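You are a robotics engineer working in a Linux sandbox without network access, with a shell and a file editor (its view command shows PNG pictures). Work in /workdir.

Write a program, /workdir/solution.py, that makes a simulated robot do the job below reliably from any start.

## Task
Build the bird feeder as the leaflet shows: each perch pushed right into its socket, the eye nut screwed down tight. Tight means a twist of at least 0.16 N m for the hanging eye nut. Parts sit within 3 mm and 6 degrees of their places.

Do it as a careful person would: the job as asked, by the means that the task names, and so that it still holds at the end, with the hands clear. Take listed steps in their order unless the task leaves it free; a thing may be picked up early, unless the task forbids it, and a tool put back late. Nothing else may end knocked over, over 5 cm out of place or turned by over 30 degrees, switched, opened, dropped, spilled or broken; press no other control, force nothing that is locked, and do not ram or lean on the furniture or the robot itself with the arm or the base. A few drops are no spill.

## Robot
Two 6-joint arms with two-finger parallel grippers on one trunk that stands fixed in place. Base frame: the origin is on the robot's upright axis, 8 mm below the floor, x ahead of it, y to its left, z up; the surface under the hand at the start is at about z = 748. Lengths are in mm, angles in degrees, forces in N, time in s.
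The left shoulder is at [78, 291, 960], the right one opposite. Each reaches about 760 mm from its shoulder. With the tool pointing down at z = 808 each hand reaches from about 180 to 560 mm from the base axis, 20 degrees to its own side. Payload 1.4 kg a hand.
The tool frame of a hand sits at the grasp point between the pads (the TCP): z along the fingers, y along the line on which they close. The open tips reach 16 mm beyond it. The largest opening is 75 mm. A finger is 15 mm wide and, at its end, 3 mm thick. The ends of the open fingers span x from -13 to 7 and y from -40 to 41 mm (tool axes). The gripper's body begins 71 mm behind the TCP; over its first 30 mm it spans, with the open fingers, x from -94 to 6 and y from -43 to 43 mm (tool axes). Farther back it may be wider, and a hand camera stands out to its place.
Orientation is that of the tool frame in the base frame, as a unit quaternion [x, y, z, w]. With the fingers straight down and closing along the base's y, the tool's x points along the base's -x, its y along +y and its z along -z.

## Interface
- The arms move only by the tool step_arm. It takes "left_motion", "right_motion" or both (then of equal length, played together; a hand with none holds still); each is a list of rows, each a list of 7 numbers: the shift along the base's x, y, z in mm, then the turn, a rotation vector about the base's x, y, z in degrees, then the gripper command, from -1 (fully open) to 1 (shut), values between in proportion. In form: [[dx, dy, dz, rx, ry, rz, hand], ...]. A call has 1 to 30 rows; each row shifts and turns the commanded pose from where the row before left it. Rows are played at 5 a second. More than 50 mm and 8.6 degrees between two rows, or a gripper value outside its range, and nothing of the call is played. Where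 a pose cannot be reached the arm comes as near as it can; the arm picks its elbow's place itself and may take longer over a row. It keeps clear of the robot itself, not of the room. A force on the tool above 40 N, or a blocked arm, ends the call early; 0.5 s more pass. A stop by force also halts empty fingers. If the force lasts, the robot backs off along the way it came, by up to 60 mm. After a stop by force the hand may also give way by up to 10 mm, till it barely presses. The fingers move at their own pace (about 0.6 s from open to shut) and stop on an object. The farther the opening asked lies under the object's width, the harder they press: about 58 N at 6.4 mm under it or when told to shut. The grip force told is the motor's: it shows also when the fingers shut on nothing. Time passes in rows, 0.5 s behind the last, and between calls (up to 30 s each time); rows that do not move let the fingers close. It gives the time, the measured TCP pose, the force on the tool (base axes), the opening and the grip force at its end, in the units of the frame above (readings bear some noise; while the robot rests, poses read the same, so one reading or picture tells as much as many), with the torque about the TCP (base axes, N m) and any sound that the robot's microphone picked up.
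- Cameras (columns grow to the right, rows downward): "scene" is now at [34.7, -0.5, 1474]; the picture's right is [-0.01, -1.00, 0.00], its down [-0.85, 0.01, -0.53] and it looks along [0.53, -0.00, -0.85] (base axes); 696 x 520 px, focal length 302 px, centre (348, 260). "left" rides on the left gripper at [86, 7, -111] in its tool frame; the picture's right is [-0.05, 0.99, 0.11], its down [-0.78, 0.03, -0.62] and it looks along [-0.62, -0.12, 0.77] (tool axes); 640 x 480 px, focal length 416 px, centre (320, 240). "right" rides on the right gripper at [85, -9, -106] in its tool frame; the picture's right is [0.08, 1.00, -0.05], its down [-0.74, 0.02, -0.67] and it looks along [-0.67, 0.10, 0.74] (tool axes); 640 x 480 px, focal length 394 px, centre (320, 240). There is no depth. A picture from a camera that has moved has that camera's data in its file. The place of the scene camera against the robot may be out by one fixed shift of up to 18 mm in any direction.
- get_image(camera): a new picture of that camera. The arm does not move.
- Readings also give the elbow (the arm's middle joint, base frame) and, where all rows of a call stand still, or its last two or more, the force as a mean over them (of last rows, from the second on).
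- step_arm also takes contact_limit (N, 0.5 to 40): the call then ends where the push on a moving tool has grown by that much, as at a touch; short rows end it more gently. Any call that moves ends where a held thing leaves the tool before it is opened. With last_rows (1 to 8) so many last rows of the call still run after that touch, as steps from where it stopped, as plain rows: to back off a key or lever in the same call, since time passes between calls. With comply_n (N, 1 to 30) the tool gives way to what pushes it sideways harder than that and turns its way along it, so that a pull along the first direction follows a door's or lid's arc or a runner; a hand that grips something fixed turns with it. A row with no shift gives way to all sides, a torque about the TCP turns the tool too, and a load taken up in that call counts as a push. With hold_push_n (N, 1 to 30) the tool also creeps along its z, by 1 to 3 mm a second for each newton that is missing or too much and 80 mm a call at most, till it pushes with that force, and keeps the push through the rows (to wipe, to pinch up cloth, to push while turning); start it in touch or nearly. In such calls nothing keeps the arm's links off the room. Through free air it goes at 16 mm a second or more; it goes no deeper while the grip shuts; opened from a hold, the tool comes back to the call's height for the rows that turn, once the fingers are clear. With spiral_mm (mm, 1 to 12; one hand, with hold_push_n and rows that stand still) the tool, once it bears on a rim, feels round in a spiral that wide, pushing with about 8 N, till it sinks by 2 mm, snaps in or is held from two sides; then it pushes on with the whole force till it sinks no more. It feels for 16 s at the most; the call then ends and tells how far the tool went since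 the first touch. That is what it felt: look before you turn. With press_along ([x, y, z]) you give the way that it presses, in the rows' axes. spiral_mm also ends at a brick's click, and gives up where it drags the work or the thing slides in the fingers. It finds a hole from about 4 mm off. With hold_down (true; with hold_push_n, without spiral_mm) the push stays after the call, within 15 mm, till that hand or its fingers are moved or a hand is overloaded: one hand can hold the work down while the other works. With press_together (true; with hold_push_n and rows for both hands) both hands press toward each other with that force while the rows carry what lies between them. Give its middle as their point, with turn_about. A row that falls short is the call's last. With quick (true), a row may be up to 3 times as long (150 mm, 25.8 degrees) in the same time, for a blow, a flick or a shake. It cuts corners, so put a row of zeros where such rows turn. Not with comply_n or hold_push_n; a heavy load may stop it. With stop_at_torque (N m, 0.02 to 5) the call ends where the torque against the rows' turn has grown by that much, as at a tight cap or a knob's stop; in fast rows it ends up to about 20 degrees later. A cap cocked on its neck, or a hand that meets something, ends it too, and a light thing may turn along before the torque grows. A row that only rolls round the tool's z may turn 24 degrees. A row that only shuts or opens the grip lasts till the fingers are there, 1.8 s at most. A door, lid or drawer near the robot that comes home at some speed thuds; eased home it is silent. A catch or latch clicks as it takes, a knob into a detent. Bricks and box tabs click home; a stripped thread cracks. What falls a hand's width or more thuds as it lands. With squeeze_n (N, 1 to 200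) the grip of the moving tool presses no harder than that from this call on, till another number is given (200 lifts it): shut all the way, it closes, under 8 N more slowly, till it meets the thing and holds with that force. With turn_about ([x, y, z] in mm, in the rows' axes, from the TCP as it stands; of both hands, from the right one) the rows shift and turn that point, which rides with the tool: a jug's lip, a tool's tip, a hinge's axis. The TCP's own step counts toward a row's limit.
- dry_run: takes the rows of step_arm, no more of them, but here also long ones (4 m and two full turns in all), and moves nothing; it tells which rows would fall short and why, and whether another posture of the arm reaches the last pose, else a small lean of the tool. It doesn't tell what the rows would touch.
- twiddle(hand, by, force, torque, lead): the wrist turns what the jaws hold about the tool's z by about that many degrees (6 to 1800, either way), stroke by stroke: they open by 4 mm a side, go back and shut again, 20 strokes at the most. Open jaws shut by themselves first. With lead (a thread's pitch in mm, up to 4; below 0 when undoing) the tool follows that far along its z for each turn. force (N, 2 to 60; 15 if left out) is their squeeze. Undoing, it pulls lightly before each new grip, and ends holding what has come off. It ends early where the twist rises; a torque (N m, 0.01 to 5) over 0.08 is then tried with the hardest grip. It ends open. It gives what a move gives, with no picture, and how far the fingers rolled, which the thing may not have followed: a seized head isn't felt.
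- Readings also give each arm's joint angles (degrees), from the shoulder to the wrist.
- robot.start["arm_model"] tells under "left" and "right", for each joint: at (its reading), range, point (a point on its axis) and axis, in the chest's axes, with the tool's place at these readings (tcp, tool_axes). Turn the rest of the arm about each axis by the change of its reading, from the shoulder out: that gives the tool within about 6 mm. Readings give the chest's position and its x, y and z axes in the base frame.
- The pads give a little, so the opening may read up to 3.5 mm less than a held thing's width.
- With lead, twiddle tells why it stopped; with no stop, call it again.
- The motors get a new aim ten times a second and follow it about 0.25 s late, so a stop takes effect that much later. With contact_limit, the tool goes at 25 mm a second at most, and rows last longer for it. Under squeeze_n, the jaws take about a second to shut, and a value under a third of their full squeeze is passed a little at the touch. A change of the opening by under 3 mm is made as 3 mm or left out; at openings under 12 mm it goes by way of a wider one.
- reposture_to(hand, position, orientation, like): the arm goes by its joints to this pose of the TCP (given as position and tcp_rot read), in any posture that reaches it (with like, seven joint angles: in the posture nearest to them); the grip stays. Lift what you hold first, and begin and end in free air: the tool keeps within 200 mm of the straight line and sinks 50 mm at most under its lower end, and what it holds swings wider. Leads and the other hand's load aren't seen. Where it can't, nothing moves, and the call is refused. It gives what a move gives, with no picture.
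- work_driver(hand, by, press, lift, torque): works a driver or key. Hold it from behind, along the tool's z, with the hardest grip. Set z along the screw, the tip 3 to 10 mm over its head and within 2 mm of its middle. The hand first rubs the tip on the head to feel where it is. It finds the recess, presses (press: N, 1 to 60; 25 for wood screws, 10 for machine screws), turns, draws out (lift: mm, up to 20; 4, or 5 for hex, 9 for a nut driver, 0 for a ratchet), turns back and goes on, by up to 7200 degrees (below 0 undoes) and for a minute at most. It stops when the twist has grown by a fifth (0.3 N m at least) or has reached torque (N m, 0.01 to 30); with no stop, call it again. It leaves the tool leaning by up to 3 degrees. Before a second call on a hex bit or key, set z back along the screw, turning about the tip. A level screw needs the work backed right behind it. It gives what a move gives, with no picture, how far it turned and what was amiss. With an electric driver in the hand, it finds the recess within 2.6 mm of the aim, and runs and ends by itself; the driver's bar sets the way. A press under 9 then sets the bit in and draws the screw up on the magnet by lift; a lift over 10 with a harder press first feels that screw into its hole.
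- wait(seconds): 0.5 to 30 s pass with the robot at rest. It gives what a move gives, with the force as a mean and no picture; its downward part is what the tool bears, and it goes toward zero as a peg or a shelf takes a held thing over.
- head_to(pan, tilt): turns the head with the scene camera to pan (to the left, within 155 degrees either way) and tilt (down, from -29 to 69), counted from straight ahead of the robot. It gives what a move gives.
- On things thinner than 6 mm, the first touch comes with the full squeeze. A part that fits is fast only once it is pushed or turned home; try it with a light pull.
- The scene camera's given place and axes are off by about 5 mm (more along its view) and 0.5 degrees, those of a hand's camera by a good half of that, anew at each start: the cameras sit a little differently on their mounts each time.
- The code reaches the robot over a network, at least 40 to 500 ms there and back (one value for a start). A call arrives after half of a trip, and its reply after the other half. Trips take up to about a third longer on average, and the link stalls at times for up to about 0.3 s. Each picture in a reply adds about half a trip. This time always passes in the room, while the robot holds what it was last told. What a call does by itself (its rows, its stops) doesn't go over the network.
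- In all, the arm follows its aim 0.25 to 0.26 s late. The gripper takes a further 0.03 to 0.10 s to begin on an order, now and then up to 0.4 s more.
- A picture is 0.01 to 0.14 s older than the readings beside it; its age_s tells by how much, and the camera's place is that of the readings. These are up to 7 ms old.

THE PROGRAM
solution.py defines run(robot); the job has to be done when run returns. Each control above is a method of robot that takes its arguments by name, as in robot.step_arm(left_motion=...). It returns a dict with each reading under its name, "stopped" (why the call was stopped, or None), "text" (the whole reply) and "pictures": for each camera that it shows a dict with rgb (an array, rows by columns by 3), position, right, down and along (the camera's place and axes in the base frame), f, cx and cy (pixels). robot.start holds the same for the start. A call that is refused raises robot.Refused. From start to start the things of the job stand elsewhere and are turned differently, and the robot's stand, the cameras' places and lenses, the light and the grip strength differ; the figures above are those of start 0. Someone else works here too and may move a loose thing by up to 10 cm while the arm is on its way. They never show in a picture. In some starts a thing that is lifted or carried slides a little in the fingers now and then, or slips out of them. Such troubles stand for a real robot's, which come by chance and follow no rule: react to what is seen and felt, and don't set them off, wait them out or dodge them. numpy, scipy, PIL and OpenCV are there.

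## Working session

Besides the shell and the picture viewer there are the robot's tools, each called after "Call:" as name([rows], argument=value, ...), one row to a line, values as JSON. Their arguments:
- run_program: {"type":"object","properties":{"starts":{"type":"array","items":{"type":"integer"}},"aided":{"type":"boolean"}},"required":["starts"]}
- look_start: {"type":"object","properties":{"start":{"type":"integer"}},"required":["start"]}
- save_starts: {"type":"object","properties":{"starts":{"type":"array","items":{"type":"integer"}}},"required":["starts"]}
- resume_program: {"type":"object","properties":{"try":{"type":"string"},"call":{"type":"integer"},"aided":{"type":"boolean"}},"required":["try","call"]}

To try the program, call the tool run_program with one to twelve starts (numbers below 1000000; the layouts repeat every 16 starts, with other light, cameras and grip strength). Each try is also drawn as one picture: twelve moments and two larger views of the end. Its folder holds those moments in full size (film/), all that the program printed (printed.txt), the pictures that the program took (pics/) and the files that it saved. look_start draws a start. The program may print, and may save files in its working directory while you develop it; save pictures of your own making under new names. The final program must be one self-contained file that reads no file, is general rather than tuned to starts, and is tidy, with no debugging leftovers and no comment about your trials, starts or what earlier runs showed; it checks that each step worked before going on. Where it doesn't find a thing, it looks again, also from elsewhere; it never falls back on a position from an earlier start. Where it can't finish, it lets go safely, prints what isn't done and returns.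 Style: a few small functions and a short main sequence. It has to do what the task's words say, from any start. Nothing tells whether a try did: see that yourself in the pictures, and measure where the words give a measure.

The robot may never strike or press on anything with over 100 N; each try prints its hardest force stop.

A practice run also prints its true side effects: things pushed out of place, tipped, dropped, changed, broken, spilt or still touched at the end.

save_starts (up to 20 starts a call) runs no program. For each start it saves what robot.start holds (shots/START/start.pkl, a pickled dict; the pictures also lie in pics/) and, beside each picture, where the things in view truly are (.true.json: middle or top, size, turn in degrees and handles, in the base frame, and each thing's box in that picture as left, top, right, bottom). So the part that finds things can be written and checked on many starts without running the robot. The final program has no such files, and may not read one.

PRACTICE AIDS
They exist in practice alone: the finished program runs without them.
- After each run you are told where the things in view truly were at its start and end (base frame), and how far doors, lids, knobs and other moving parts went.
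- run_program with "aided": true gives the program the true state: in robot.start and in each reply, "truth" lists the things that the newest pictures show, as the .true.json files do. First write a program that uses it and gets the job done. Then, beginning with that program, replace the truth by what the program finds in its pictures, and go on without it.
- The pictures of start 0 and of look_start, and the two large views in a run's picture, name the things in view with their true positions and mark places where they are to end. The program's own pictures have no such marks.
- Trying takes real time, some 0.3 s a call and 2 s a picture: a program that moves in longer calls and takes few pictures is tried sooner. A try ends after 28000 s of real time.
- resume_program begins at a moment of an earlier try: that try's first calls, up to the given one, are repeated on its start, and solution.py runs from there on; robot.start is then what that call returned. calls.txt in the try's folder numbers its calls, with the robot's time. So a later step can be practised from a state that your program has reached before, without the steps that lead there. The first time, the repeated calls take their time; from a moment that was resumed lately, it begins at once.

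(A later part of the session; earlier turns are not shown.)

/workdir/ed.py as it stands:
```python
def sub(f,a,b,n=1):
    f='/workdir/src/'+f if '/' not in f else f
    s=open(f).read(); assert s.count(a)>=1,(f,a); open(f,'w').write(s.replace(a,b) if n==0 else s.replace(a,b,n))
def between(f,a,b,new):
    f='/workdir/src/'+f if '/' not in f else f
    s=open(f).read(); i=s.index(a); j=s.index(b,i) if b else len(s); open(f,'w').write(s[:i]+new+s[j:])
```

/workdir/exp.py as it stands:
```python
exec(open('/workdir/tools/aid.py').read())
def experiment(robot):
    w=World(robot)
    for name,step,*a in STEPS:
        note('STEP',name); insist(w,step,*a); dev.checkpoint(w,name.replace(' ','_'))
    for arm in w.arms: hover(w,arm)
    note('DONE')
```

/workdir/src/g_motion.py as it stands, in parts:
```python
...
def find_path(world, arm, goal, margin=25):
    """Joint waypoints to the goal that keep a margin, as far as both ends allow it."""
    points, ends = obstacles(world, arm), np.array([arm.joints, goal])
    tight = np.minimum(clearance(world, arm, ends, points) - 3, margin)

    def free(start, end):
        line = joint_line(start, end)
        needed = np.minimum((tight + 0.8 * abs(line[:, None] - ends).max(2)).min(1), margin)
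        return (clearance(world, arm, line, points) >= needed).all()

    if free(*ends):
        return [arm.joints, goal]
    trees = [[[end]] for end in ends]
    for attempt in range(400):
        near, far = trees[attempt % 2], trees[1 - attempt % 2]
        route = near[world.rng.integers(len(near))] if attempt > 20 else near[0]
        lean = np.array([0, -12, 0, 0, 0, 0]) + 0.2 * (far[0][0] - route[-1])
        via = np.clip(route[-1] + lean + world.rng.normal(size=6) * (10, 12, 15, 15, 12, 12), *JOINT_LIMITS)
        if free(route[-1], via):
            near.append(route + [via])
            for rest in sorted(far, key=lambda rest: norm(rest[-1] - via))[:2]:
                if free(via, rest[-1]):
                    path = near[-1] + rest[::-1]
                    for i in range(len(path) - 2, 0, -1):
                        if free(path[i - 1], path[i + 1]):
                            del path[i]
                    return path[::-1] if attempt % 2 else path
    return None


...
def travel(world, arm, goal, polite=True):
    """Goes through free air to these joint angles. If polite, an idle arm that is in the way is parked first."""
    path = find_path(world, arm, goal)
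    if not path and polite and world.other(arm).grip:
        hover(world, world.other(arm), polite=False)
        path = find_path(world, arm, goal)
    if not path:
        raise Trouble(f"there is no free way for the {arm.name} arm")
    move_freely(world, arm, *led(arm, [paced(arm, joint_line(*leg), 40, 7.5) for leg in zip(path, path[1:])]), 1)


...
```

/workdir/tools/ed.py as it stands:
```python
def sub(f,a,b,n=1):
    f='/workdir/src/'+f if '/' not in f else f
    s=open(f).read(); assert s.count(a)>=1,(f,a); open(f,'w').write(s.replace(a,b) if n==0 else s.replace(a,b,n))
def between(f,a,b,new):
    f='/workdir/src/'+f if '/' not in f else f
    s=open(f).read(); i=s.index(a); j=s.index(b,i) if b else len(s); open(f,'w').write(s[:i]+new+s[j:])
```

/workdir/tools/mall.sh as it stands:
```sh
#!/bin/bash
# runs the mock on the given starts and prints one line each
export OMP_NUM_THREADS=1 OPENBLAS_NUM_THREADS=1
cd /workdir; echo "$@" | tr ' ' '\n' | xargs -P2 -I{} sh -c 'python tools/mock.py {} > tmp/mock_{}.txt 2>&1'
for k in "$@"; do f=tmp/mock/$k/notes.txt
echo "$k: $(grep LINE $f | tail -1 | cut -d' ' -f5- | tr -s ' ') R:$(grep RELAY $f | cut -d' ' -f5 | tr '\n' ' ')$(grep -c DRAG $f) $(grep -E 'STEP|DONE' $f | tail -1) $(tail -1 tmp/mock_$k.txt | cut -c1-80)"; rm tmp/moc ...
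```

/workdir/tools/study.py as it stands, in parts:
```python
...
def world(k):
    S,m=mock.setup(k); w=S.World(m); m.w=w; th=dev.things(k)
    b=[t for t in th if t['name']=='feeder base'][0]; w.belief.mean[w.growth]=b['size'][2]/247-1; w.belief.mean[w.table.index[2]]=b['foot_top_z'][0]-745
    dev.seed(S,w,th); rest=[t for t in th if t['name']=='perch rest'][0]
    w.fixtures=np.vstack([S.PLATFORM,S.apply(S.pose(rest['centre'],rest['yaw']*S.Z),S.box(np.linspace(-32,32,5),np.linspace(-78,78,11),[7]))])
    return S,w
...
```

```bash
cd /workdir; grep -A14 "STEP eye" tmp/mock/5/notes.txt | grep -v "settle" | cut -c1-160; cat tools/why.py; python tools/why.py 5 | tail -8
```

```text
[332 t596 w11] STEP eye nut
[332 t596 w12] RELAY nut 5.67 right [490.   210.   750.35] -18.79 28
[341 t616 w13] grip nut 19.62 [-0.    0.   -0.02 -0.   -0.   -0.  ]
[343 t618 w13] in hand True [0. 0. 0. 0. 0. 0.]
[351 t638 w13] FETCH nut 5.67 left 71.21 76.0
[352 t640 w18] TROUBLE there is no free way for the right arm
[355 t643 w23] TROUBLE there is no free way for the right arm
[358 t647 w29] TROUBLE there is no free way for the right arm
[361 t651 w34] TROUBLE there is no free way for the right arm
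[364 t655 w40] TROUBLE there is no free way for the right arm
import sys,os; sys.path.insert(0,'/workdir/tools'); import dev,mock,numpy as np,traceback,cv2,plot
ims=[]
for k in map(int,sys.argv[1:]):
    S,m=mock.setup(k); dev.checkpoint=lambda *a,**k:None
    exec(compile(open('/workdir/exp.py').read(),'/workdir/exp.py','exec'),S.__dict__); ghost=[]
    try: S.experiment(dev.rig(S,m,False))
    except Exception as e:
        fr=[f for f,_ in traceback.walk_tb(e.__traceback__)]; print(k,e,[f.f_code.co_name for f in fr][2:]); L=fr[-1].f_locals; w=m.w
        if 'goal' in L:
            a=L['arm']; ghost=[(a,L['goal'])]; ends=np.array([a.joints,L['goal']]); print(ends,S.clearance(w,a,ends,S.obstacles(w,a)),a.opening)
        if 'takers' in L: print({a.name:len(g[0]) for a,g in L['takers'].items()},{a.name:s.max() for a,s in L['scores'].items()},len(L['plans']),S.origin(L['part'].pose()),S.azimuth(L['part'].pose()[:3,0]))
    im=dev.topdown(S,m.w,ghost); cv2.putText(im,str(k),(5,20),0,.7,(0,0,0)); ims.append(im)
plot.sheet(ims,min(len(ims),2 if len(ims)<5 else 3))
5 there is no free way for the right arm ['insist', 'insist', 'recover', 'survey', 'survey', 'hover', 'travel']
[[ 43.2   55.73  75.77   1.01 -21.19 -18.95]
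 [-95.   -16.59  98.73  77.86   0.     0.  ]] [15.08 60.  ] 62
```

View /workdir/tmp/m.png

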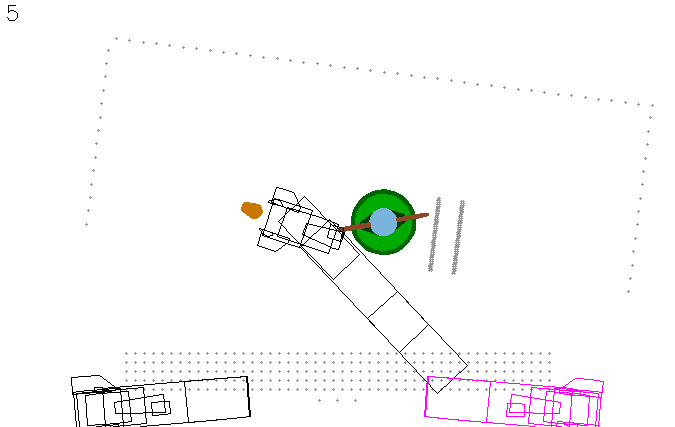

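```bash
cd /workdir; python - <<'E'
from ed import *
sub('g_motion.py','''        via = np.clip(route[-1] + lean + world.rng.normal(size=6) * (10, 12, 15, 15, 12, 12), *JOINT_LIMITS)''',
'''        step = world.rng.uniform(0.3, 1.2) * (lean + world.rng.normal(size=6) * (10, 12, 15, 15, 12, 12))
        via = np.clip(route[-1] + step, *JOINT_LIMITS)''')
sub('g_motion.py','''        path = find_path(world, arm, goal)
    if not path:''','''        path = find_path(world, arm, goal)
    path = path or find_path(world, arm, goal, 12)
    if not path:''')
E
tools/mall.sh 5
```

```text
5: 100 [3 2 2 2 3 1 2 4 3 1 4 2 0 0 0 0 3 3] R:nut 0 [561 t1022 w15] DONE 
```

Call:
run_program(starts=[3,15,0,9], aided=true)

```text
start 3: the program ran to its end; ended at 631 s after 348 calls; force stops 0; side effects: none; picture: runs/032_start3/film.png
truly, at the start (base frame, mm): feeder base middle [528.0, 56.0, 877.0], turned 102.0 degrees; seed cone middle [348.0, 401.0, 766.0], turned 148.0 degrees; port ring middle [538.0, 329.0, 778.0], turned 7.0 degrees; wooden perch middle [415.0, -125.0, 763.0], turned -93.0 degrees; wooden perch middle [452.0, -127.0, 763.0], turned 87.0 degrees; seed tube middle [483.0, 235.0, 774.0], turned 26.0 degrees; port ring middle [490.0, 419.0, 778.0], turned 49.0 degrees; wooden perch middle [489.0, -129.0, 763.0], turned -93.0 degrees; wooden perch middle [527.0, -131.0, 763.0], turned -91.0 degrees; seed tube middle [445.0, 526.0, 774.0], turned -17.0 degrees; tube lid middle [607.0, -241.0, 760.0], turned -165.0 degrees; rain roof middle [435.0, -279.0, 767.0], turned 172.0 degrees; hanging eye nut middle [601.0, -124.0, 756.0], turned -21.0 degrees; perch rest middle [471.0, -128.0, 755.0], turned -93.0 degrees
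truly, at the end (base frame, mm): feeder base middle [525.0, 61.0, 877.0], turned 100.0 degrees; port ring middle [525.0, 61.0, 783.0], turned -147.0 degrees; wooden perch middle [585.0, 100.0, 767.0], turned -147.0 degrees; wooden perch middle [452.0, -127.0, 763.0], turned 87.0 degrees; seed tube middle [483.0, 235.0, 774.0], turned 26.0 degrees; port ring middle [490.0, 419.0, 778.0], turned 49.0 degrees; wooden perch middle [413.0, 149.0, 752.0], turned -107.0 degrees; wooden perch middle [467.0, 25.0, 768.0], turned -148.0 degrees; seed tube middle [445.0, 526.0, 774.0], turned -17.0 degrees; tube lid middle [607.0, -241.0, 760.0], turned -165.0 degrees; rain roof middle [435.0, -279.0, 767.0], turned 172.0 degrees; hanging eye nut middle [601.0, -124.0, 756.0], turned -21.0 degrees
sol.Trouble: there is no way to shift the perch

start 15: the program ran to its end; ended at 928 s after 471 calls; force stops 0; side effects: none; picture: runs/032_start15/film.png
truly, at the start (base frame, mm): feeder base middle [578.0, 270.0, 875.0], turned 103.0 degrees; seed cone middle [288.0, 269.0, 763.0], turned -51.0 degrees; port ring middle [420.0, 440.0, 775.0], turned 159.0 degrees; wooden perch middle [387.0, 16.0, 762.0], turned 130.0 degrees; wooden perch middle [415.0, 39.0, 762.0], turned 132.0 degrees; seed tube middle [265.0, 435.0, 771.0], turned 163.0 degrees; port ring middle [459.0, 575.0, 775.0], turned 44.0 degrees; wooden perch middle [442.0, 62.0, 762.0], turned 130.0 degrees; wooden perch middle [469.0, 85.0, 762.0], turned 134.0 degrees; seed tube middle [417.0, 234.0, 771.0], turned -5.0 degrees; tube lid middle [271.0, 569.0, 758.0], turned 4.0 degrees; rain roof middle [471.0, -133.0, 764.0], turned 51.0 degrees; hanging eye nut middle [578.0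, 49.0, 753.0], turned 168.0 degrees; perch rest middle [428.0, 51.0, 753.0], turned -50.0 degrees
truly, at the end (base frame, mm): feeder base middle [543.0, 191.0, 875.0], turned 101.0 degrees; port ring middle [543.0, 191.0, 781.0], turned 31.0 degrees; wooden perch middle [500.0, 138.0, 762.0], turned -149.0 degrees; wooden perch middle [484.0, 158.0, 864.0], turned 30.0 degrees; seed tube middle [265.0, 435.0, 771.0], turned 163.0 degrees; port ring middle [543.0, 192.0, 879.0], turned 30.0 degrees; wooden perch middle [600.0, 226.0, 766.0], turned -148.0 degrees; wooden perch middle [485.0, 156.0, 765.0], turned -150.0 degrees; seed tube middle [544.0, 191.0, 830.0], turned -16.0 degrees; rain roof middle [471.0, -133.0, 764.0], turned 51.0 degrees; hanging eye nut middle [578.0, 49.0, 753.0], turned 168.0 degrees; perch rest middle [429.0, 48.0, 753.0], turned -48.0 degrees; leaflet middle [745.0, 468.0, 882.0], turned -78.0 degrees
ValueError: max() iterable argument is empty

start 0: the program ran to its end; ended at 953 s after 498 calls; force stops 0; side effects: bf tube2 is still touched; picture: runs/032_start0/film.png
truly, at the start (base frame, mm): feeder base middle [489.0, 36.0, 872.0], turned -95.0 degrees; seed cone middle [506.0, 286.0, 766.0], turned -88.0 degrees; port ring middle [655.0, 134.0, 777.0], turned 169.0 degrees; wooden perch middle [252.0, -49.0, 765.0], turned 51.0 degrees; wooden perch middle [282.0, -73.0, 765.0], turned 56.0 degrees; seed tube middle [401.0, 169.0, 773.0], turned -105.0 degrees; port ring middle [740.0, 235.0, 777.0], turned 173.0 degrees; wooden perch middle [311.0, -97.0, 765.0], turned 56.0 degrees; wooden perch middle [341.0, -120.0, 765.0], turned -129.0 degrees; seed tube middle [605.0, 255.0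, 773.0], turned -61.0 degrees; tube lid middle [260.0, -266.0, 760.0], turned -158.0 degrees; rain roof middle [444.0, -171.0, 766.0], turned -118.0 degrees; hanging eye nut middle [365.0, -301.0, 756.0], turned 71.0 degrees; perch rest middle [297.0, -85.0, 756.0], turned -129.0 degrees
truly, at the end (base frame, mm): feeder base middle [491.0, 22.0, 872.0], turned -89.0 degrees; port ring middle [491.0, 22.0, 782.0], turned 94.0 degrees; wooden perch middle [486.0, 86.0, 768.0], turned 93.0 degrees; seed tube middle [491.0, 22.0, 829.0], turned -86.0 degrees; port ring middle [491.0, 22.0, 876.0], turned 95.0 degrees; wooden perch middle [497.0, -42.0, 862.0], turned 95.0 degrees; wooden perch middle [486.0, 86.0, 862.0], turned -86.0 degrees; seed tube middle [557.0, 174.0, 780.0], turned -97.0 degrees; tube lid middle [260.0, -266.0, 760.0], turned -158.0 degrees; rain roof middle [444.0, -171.0, 766.0], turned -118.0 degrees; hanging eye nut middle [365.0, -301.0, 756.0], turned 71.0 degrees; perch rest middle [298.0, -85.0, 756.0], turned -128.0 degrees; leaflet middle [819.0, -55.0, 877.0], turned -129.0 degrees
Refused: row 26 steps farther than a row can; nothing moved

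start 9: the program ran to its end; ended at 917 s after 412 calls; force stops 0; side effects: none; picture: runs/032_start9/film.png
truly, at the start (base frame, mm): feeder base middle [607.0, -66.0, 869.0], turned 177.0 degrees; seed cone middle [458.0, 197.0, 764.0], turned 119.0 degrees; port ring middle [586.0, 106.0, 776.0], turned 92.0 degrees; wooden perch middle [357.0, -230.0, 762.0], turned -94.0 degrees; wooden perch middle [394.0, -232.0, 762.0], turned -94.0 degrees; seed tube middle [425.0, 69.0, 772.0], turned 18.0 degrees; port ring middle [651.0, 257.0, 776.0], turned -111.0 degrees; wooden perch middle [431.0, -235.0, 762.0], turned -91.0 degrees; wooden perch middle [469.0, -237.0, 762.0], turned -94.0 degrees; seed tube middle [493.0, 344.0, 772.0], turned 63.0 degrees; tube lid middle [439.0, -128.0, 759.0], turned 166.0 degrees; rain roof middle [583.0, -257.0, 765.0], turned -98.0 degrees; hanging eye nut middle [461.0, -367.0, 755.0], turned -15.0 degrees; perch rest middle [413.0, -233.0, 754.0], turned -94.0 degrees
truly, at the end (base frame, mm): feeder base middle [605.0, -68.0, 869.0], turned 177.0 degrees; port ring middle [605.0, -68.0, 781.0], turned 98.0 degrees; wooden perch middle [595.0, -6.0, 859.0], turned -80.0 degrees; wooden perch middle [616.0, -130.0, 859.0], turned -80.0 degrees; seed tube middle [605.0, -68.0, 827.0], turned 31.0 degrees; port ring middle [606.0, -68.0, 873.0], turned -81.0 degrees; wooden perch middle [595.0, -6.0, 766.0], turned -80.0 degrees; wooden perch middle [614.0, -130.0, 766.0], turned -81.0 degrees; seed tube middle [493.0, 344.0, 772.0], turned 63.0 degrees; tube lid middle [439.0, -128.0, 759.0], turned 166.0 degrees; rain roof middle [583.0, -257.0, 765.0], turned -98.0 degrees; hanging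 eye nut middle [461.0, -367.0, 755.0], turned -15.0 degrees
ValueError: max() iterable argument is empty
```

```bash
cd /workdir && wc -l src/*.py tools/* && cat src/a_geometry.py src/b_shapes.py src/c_belief.py
```

```text
   104 src/a_geometry.py
   129 src/b_shapes.py
    84 src/c_belief.py
   150 src/d_arm.py
   174 src/e_vision.py
    61 src/f_world.py
   278 src/g_motion.py
   285 src/h_handling.py
    59 src/i_stack.py
   166 src/j_perch.py
    66 src/k_nut.py
    49 src/m_survey.py
    59 src/z_main.py
    31 tools/aid.py
    57 tools/ba.py
    49 tools/ba2.py
    21 tools/bench.py
    47 tools/boxpnp.py
    10 tools/common.py
    99 tools/dev.py
     7 tools/dz.py
     6 tools/ed.py
    30 tools/em.py
    17 tools/em2.py
    16 tools/em3.py
    14 tools/em4.py
     7 tools/far.py
    29 tools/jd.py
    26 tools/jj.py
    12 tools/jl.py
    35 tools/kin.py
    20 tools/lag.py
    33 tools/lagfit.py
    34 tools/lib0.py
     6 tools/mall.sh
    64 tools/mock.py
    19 tools/mont.py
     3 tools/n.sh
    13 tools/ov.py
    19 tools/plot.py
    12 tools/refit.py
    24 tools/stiff.py
    33 tools/study.py
    41 tools/study2.py
    23 tools/t1.py
     9 tools/t2.py
    11 tools/tab.py
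    10 tools/tr.py
    99 tools/vis.py
    13 tools/why.py
  2663 total
"""Builds the bird feeder: cone, ring, perches, tube, ring, perches, tube, lid, roof, eye nut.

One Kalman filter holds the errors of both arms and the cameras together with the poses of all
parts. It is fed by fitting the parts' outlines to the pictures. All planning is done in the
true frame and turned into the arms' own readings at the last moment. Units: mm, degrees, N.
"""
from contextlib import suppress

import cv2
import numpy as np
from scipy.spatial import ConvexHull, cKDTree
from scipy.spatial.transform import Rotation

X, Y, Z = np.eye(3)
RAD = np.pi / 180
inv, norm = np.linalg.inv, np.linalg.norm


class Trouble(Exception):
    """A step that did not work and cannot be made good where it was noticed."""


# ---------------------------------------------------------------- geometry

def pose(shift=(0, 0, 0), turn=(0, 0, 0)):
    """Rigid transforms from shifts and rotation vectors."""
    shift, turn = np.broadcast_arrays(np.asarray(shift, float), np.asarray(turn, float))
    result = np.zeros(shift.shape[:-1] + (4, 4))
    matrices = Rotation.from_rotvec(turn.reshape(-1, 3) * RAD).as_matrix()
    result[..., :3, :3] = matrices.reshape(turn.shape + (3,))
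    result[..., :3, 3] = shift
    result[..., 3, 3] = 1
    return result


def quaternion_pose(shift, quaternion):
    return pose(shift, Rotation.from_quat(quaternion).as_rotvec() / RAD)


def spin(axis, angle):
    return pose(turn=np.multiply.outer(angle, axis))


def slide(axis, length):
    return pose(np.multiply.outer(length, axis))


def apply(transform, points):
    return points @ np.swapaxes(transform[..., :3, :3], -1, -2) + (
        transform[..., None, :3, 3] if np.ndim(points) > 1 else transform[..., :3, 3])


def origin(transform):
    return transform[..., :3, 3]


def difference(goal, start):
    """Shift and rotation vector, in base axes, that lead from one pose to another."""
    turn = Rotation.from_matrix(goal[..., :3, :3] @ np.swapaxes(start[..., :3, :3], -1, -2))
    return np.concatenate([origin(goal) - origin(start), turn.as_rotvec() / RAD], -1)


def nudged(start, step):
    """The inverse of difference."""
    result = spin(1, step[..., 3:]) @ start
    result[..., :3, 3] = origin(start) + step[..., :3]
    return result


def adjoint(frame):
    """Maps a small motion in a frame's own axes to a twist about the base origin."""
    axes = frame[:3, :3]
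    return np.block([[axes, np.cross(origin(frame), axes.T).T * RAD], [0 * axes, axes * RAD]])


def azimuth(vector):
    return np.arctan2(vector[..., 1], vector[..., 0]) / RAD


def wrap(angle, period=360):
    return (angle + period / 2) % period - period / 2


def unit(vectors):
    return vectors / (norm(vectors, axis=-1, keepdims=True) + 1e-12)


def grid(*ranges):
    return [values.ravel() for values in np.meshgrid(*ranges, indexing="ij")]


def box(xs, ys, zs):
    return np.array(grid(xs, ys, zs), float).T


def thinned(points, step):
    return points[np.unique(np.rint(points / step), axis=0, return_index=True)[1]]


def aimed(heading, pitch):
    """Tool orientation with level jaws, leaning forward from straight down by pitch."""
    return spin(Z, heading) @ spin(Y, 180 - np.asarray(pitch, float))


# ---------------------------------------------------------------- shapes

class Solid:
    """A body of revolution, given by its (radius, height) outline."""

    def __init__(self, outline, frame=np.eye(4)):
        self.outline, self.frame = np.array(outline, float), frame
        self.low, (self.radius, self.high) = self.outline[:, 1].min() - 1, self.outline.max(0) + 1
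        section = np.zeros((int(4 * (self.high - self.low)) + 2, int(4 * self.radius) + 2), np.uint8)
        cv2.fillPoly(section, [np.rint(4 * (self.outline - (0, self.low))).astype(np.int32)], 1)
        self.section = cv2.erode(section, np.ones((3, 3), np.uint8))

    def revolve(self, planar, angles):
        """(radius, height) vectors turned to the given angles, in the part's axes."""
        radius, height, angles = np.broadcast_arrays(*np.transpose(planar), angles)
        return np.c_[radius * np.cos(angles), radius * np.sin(angles), height] @ self.frame[:3, :3].T

    def cloud(self, step=9):
        """Points all over the surface."""
        points = []
        for a, b in zip(self.outline, np.roll(self.outline, -1, 0)):
            for corner in np.linspace(a, b, int(norm(b - a) / step) + 1, endpoint=False):
                count = int(2 * np.pi * corner[0] / step) + 3
                points.append(self.revolve(corner, np.arange(count) * 2 * np.pi / count))
        return np.vstack(points) + origin(self.frame)

    def hides(self, points, eye):
        """Which of the points this solid hides from the eye."""
        points, eye = apply(inv(self.frame), points), apply(inv(self.frame), eye)
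        rays = unit(eye - points) + 1e-9
        a, b = (rays[:, :2] ** 2).sum(1), (points[:, :2] * rays[:, :2]).sum(1)
        root = np.sqrt(np.maximum(b * b - a * ((points[:, :2] ** 2).sum(1) - self.radius ** 2), 0))
        caps = np.sort((np.array([self.low, self.high]) - points[:, 2:]) / rays[:, 2:])
        near = np.maximum(np.maximum((-b - root) / a, caps[:, 0]), 0.3)
        far = np.minimum(np.minimum((-b + root) / a, caps[:, 1]), norm(eye - points, axis=1))
        hit = far > near
        depths = near[hit, None] + (far - near)[hit, None] * np.linspace(0, 1, 60) ** 1.5
        samples = points[hit, None] + depths[..., None] * rays[hit, None]
        rows = np.rint(4 * (samples[..., 2] - self.low)).astype(int)
        hit[hit] = self.section[rows, np.rint(4 * norm(samples[..., :2], axis=2)).astype(int)].any(1)
        return hit

    def edges(self, eye, step):
        """Rows of point, tangent, outward normal and 1 (silhouette) or 0 (crease) seen from the eye."""
        eye = apply(inv(self.frame), eye)
        reach, bearing = np.hypot(*eye[:2]) + 1e-9, np.arctan2(eye[1], eye[0])
        sides = np.roll(self.outline, -1, 0) - self.outline
        normals = unit(sides[:, ::-1] * (1, -1))
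        rows = []
        for i, (radius, height) in enumerate(self.outline):
            angles = np.linspace(0, 2 * np.pi, max(12, int(2 * np.pi * radius / step)), endpoint=False)
            before, after = (n[0] * (reach * np.cos(angles - bearing) - radius) + n[1] * (eye[2] - height) > 0
                             for n in (normals[i - 1], normals[i]))
            silhouette = (before != after) & (sides[i - 1] @ normals[i] > 0)
            keep = (silhouette | before & after & (normals[i - 1] @ normals[i] < 0.8)) & (radius > 0)
            rows.append(np.c_[self.revolve((radius, height), angles), self.revolve((1, 0), angles + np.pi / 2),
                              self.revolve(normals[i - 1] + normals[i], angles), silhouette][keep])
            graze = (radius - normals[i, 1] * (eye[2] - height) / max(normals[i, 0], 1e-6)) / reach
            count = int(norm(sides[i]) / step + 0.7)
            if normals[i, 0] > 0.05 and abs(graze) < 1 and count:
                along = self.outline[i] + np.outer((np.arange(count) + 0.5) / count, sides[i])
                for angle in bearing + np.arccos(graze) * np.array([1, -1]):
                    angles = np.full(count, angle)
                    rows.append(np.c_[self.revolve(along, angles), self.revolve(unit(sides[i]), angles),
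                                      self.revolve(normals[i], angles), np.ones(count)])
        rows = np.vstack(rows)
        rows[:, :3] += origin(self.frame)
        return rows


# The kit at nominal size; the true size is estimated as one common scale.
ROD_TOP, SOCKET_HEIGHT, SOCKET_MOUTH, SOCKET_FLOOR, PERCH_HALF, EYE_HEIGHT = 247, 15.7, 48, 30, 35, 28.5
SOCKET = [(0, 28.6), (7.7, 28.6), (7.7, SOCKET_MOUTH), (5.5, SOCKET_MOUTH), (4.2, 46.1),
          (4.2, SOCKET_FLOOR), (0, SOCKET_FLOOR)]
EYE = [(13 + 3.1 * np.cos(a), 3.1 * np.sin(a)) for a in np.arange(0, 360, 36) * RAD]
SHAPES = {
    "base": [Solid([(0, 0), (68.8, 0), (69.7, 0.8), (69.7, 11.4), (65.9, 11.4), (65.9, 3.9), (28.7, 3.9),
                    (28.7, 10.9), (25.3, 10.9), (25.3, 3.9), (0, 3.9)]),
             Solid([(0, 3.9), (3, 3.9), (3, 229), (2.7, 229.5), (2.7, ROD_TOP), (0, ROD_TOP)])],
    "cone": [Solid([(3.6, 0), (20.5, 0), (20.5, 3), (7.4, 20), (7.4, 34.8), (3.6, 34.8)])],
    "ring": [Solid([(21.8, 0), (23.9, 0), (25, 1), (25, 6.6), (28.8, 6.6), (28.8, 50.8), (25, 50.8), (25, 56.4),
                    (23.9, 57.9), (21.8, 57.9)]),
             Solid(SOCKET, pose(SOCKET_HEIGHT * Z, 90 * Y)), Solid(SOCKET, pose(SOCKET_HEIGHT * Z, -90 * Y))],
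    "tube": [Solid([(25.6, 0), (28.9, 0), (28.9, 49.5), (25.6, 49.5)])],
    "lid": [Solid([(3.4, 0), (23.3, 0), (24.1, 0.6), (24.1, 7.2), (28.8, 7.2), (28.8, 11.4), (8.8, 11.9),
                   (8.8, 23.7), (3.4, 23.7)])],
    "roof": [Solid([(3.5, 19.9), (57, 0), (59.9, 0), (59.9, 2.6), (11.3, 21.8), (11.3, 35.4), (3.5, 35.4)])],
    "perch": [Solid([(0, -PERCH_HALF), (3, -PERCH_HALF), (4, -33.3), (4, 33.3), (3, PERCH_HALF), (0, PERCH_HALF)],
                    spin(Y, 90))],
    "nut": [Solid([(2.8, 0), (9.8, 0), (9.8, 16.3), (0, 16.3), (0, 12), (2.8, 12)]),
            Solid(EYE, pose(EYE_HEIGHT * Z, 90 * X))],
}
CLOUDS = {kind: thinned(np.vstack([solid.cloud() for solid in solids]), 5) for kind, solids in SHAPES.items()}


class Hull:
    """A convex piece of the robot, or of what it carries."""

    def __init__(self, *points):
        hull = ConvexHull(np.vstack(points))
        self.corners = hull.points[hull.vertices]
        self.planes = np.unique(hull.equations.round(3), axis=0).astype(np.float32)
        faces = hull.points[hull.simplices]
        self.cloud = thinned(np.linspace(faces, np.roll(faces, 1, 1), 16).reshape(-1, 3), 20)

    def distance(self, frames, points):
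        """A lower bound on the distance to the points, for the piece in each of the frames."""
        reach = apply(frames, self.corners)
        near = points[((points > reach.min((0, 1)) - 60) & (points < reach.max((0, 1)) + 60)).all(1)]
        planes = self.planes @ inv(frames).astype(np.float32)
        gaps = planes @ np.c_[near, np.ones(len(near))].T.astype(np.float32)
        return gaps.max(1).min(1, initial=60)


LOADS = {kind: Hull(box(*np.transpose([cloud.min(0), cloud.max(0)])) * 1.03) for kind, cloud in CLOUDS.items()}
KNUCKLE = [(6, 0, -15), (6, 5, -15), (-24, 0, -15), (-24, 11, -15), (-8, 11, -15)]
FINGER = [Hull(box((-6, 5), (0, 3), [16]), KNUCKLE),
          Hull(KNUCKLE, box([6], (0, 10), [-66]), box((-60, -28), (0, 37), [-52]), box((-94, -28), (0, 37), [-66]))]
PALM = [Hull(box((-94, 6), (-43, 43), (-71, -101))), Hull(box((-78, -10), (-34, 34), (-101, -200)))]
LENS = Hull(box((-14, 14), (-14, 14), (-27, 2)))
BOOM = Hull(box([-15], (-12, 12), (-115, -140)), box([95], (-20, 20), (-120, -135)))
UPPER_ARM = Hull(box((-40, 40), (-45, 45), (80, 300)))
FOREARM = Hull(box((-95, 35), (-45, 45), (-35, 60)), box((-95, -25), (-45, 45), [280]))
WRIST = Hull(box((-65, 45), (-40, 40), (-30, 110)))
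PLATFORM = np.vstack([box([165], np.arange(-470, 471, 20), np.arange(755, 896, 20)),
                      box([85, 105, 125, 145], np.arange(-470, 471, 20), [895]),
                      box([60], (-40, 0, 40), np.arange(910, 1400, 30))])


# ---------------------------------------------------------------- the estimate

class Belief:
    """Mean and covariance of everything that is uncertain."""

    def __init__(self, size=152):
        self.mean, self.cov, self.used = np.zeros(size), np.zeros((size, size)), 0

    def add(self, spread):
        index = np.arange(self.used, self.used + len(spread))
        self.used += len(spread)
        self.fade(index, spread, 0)
        return index

    def fade(self, index, spread, keep):
        """Lets entries drift toward zero with the given spread; keep = 0 forgets them wholly."""
        self.mean[index] *= keep
        self.cov[index] *= keep
        self.cov[:, index] *= keep
        self.cov[index, index] += (1 - keep ** 2) * np.square(spread)

    def gain(self, jacobian, information):
        spread = jacobian @ self.cov @ jacobian.T
        return self.cov @ jacobian.T @ inv(np.eye(len(spread)) + information @ spread)

    def tighten(self, jacobian, information):
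        self.cov -= self.gain(jacobian, information) @ information @ jacobian @ self.cov
        self.cov = (self.cov + self.cov.T) / 2

    def observe(self, jacobian, misfit, noise):
        information = np.diag(1 / np.square(noise))
        self.mean = self.mean + self.gain(jacobian, information) @ information @ misfit
        self.tighten(jacobian, information)


class Frame:
    """An uncertain pose that rides on its parent frame."""

    def __init__(self, belief, parent, place, spread):
        self.belief, self.index = belief, belief.add(spread)
        self.put(parent, place, spread)

    def put(self, parent, place, spread):
        """Forgets what was known: the frame is now at about this place in the base frame."""
        self.parent, self.nominal = parent, inv(parent.pose()) @ place if parent else place
        self.belief.fade(self.index, spread, 0)

    def loosen(self, spread):
        self.belief.cov[self.index, self.index] += np.square(spread)

    def local(self):
        return self.nominal @ pose(*self.belief.mean[self.index].reshape(2, 3))

    def pose(self):
        return self.parent.pose() @ self.local() if self.parent else self.local()

    def jacobian(self):
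        """The frame's twist for each entry of the belief."""
        result = self.parent.jacobian() if self.parent else np.zeros((6, len(self.belief.mean)))
        result[:, self.index] = adjoint(self.pose())
        return result


class Part(Frame):
    def __init__(self, world, kind, place, spread):
        super().__init__(world.belief, world.table, place, spread)
        self.kind, self.world = kind, world

    def shape(self):
        """The transform from the nominal shape to the base frame."""
        return self.pose() @ np.diag([self.world.scale] * 3 + [1])

    def point(self, *local):
        return apply(self.shape(), np.array(local, float))

    def cloud(self):
        return apply(self.shape(), CLOUDS[self.kind])

    def resting(self, spread):
        """The uncertainty of this part where it lies loose, for a given one along the table."""
        return {"nut": (spread, 1, spread, 3, 2 * spread, 3), "perch": (spread, spread, 1.5, 0, 3, 1.5 * spread),
                "ring": (spread, spread, 0.05, 0.02, 0.02, 2 * spread)}.get(self.kind, (spread, spread, 0.05, 0.02, 0.02, 0))
```

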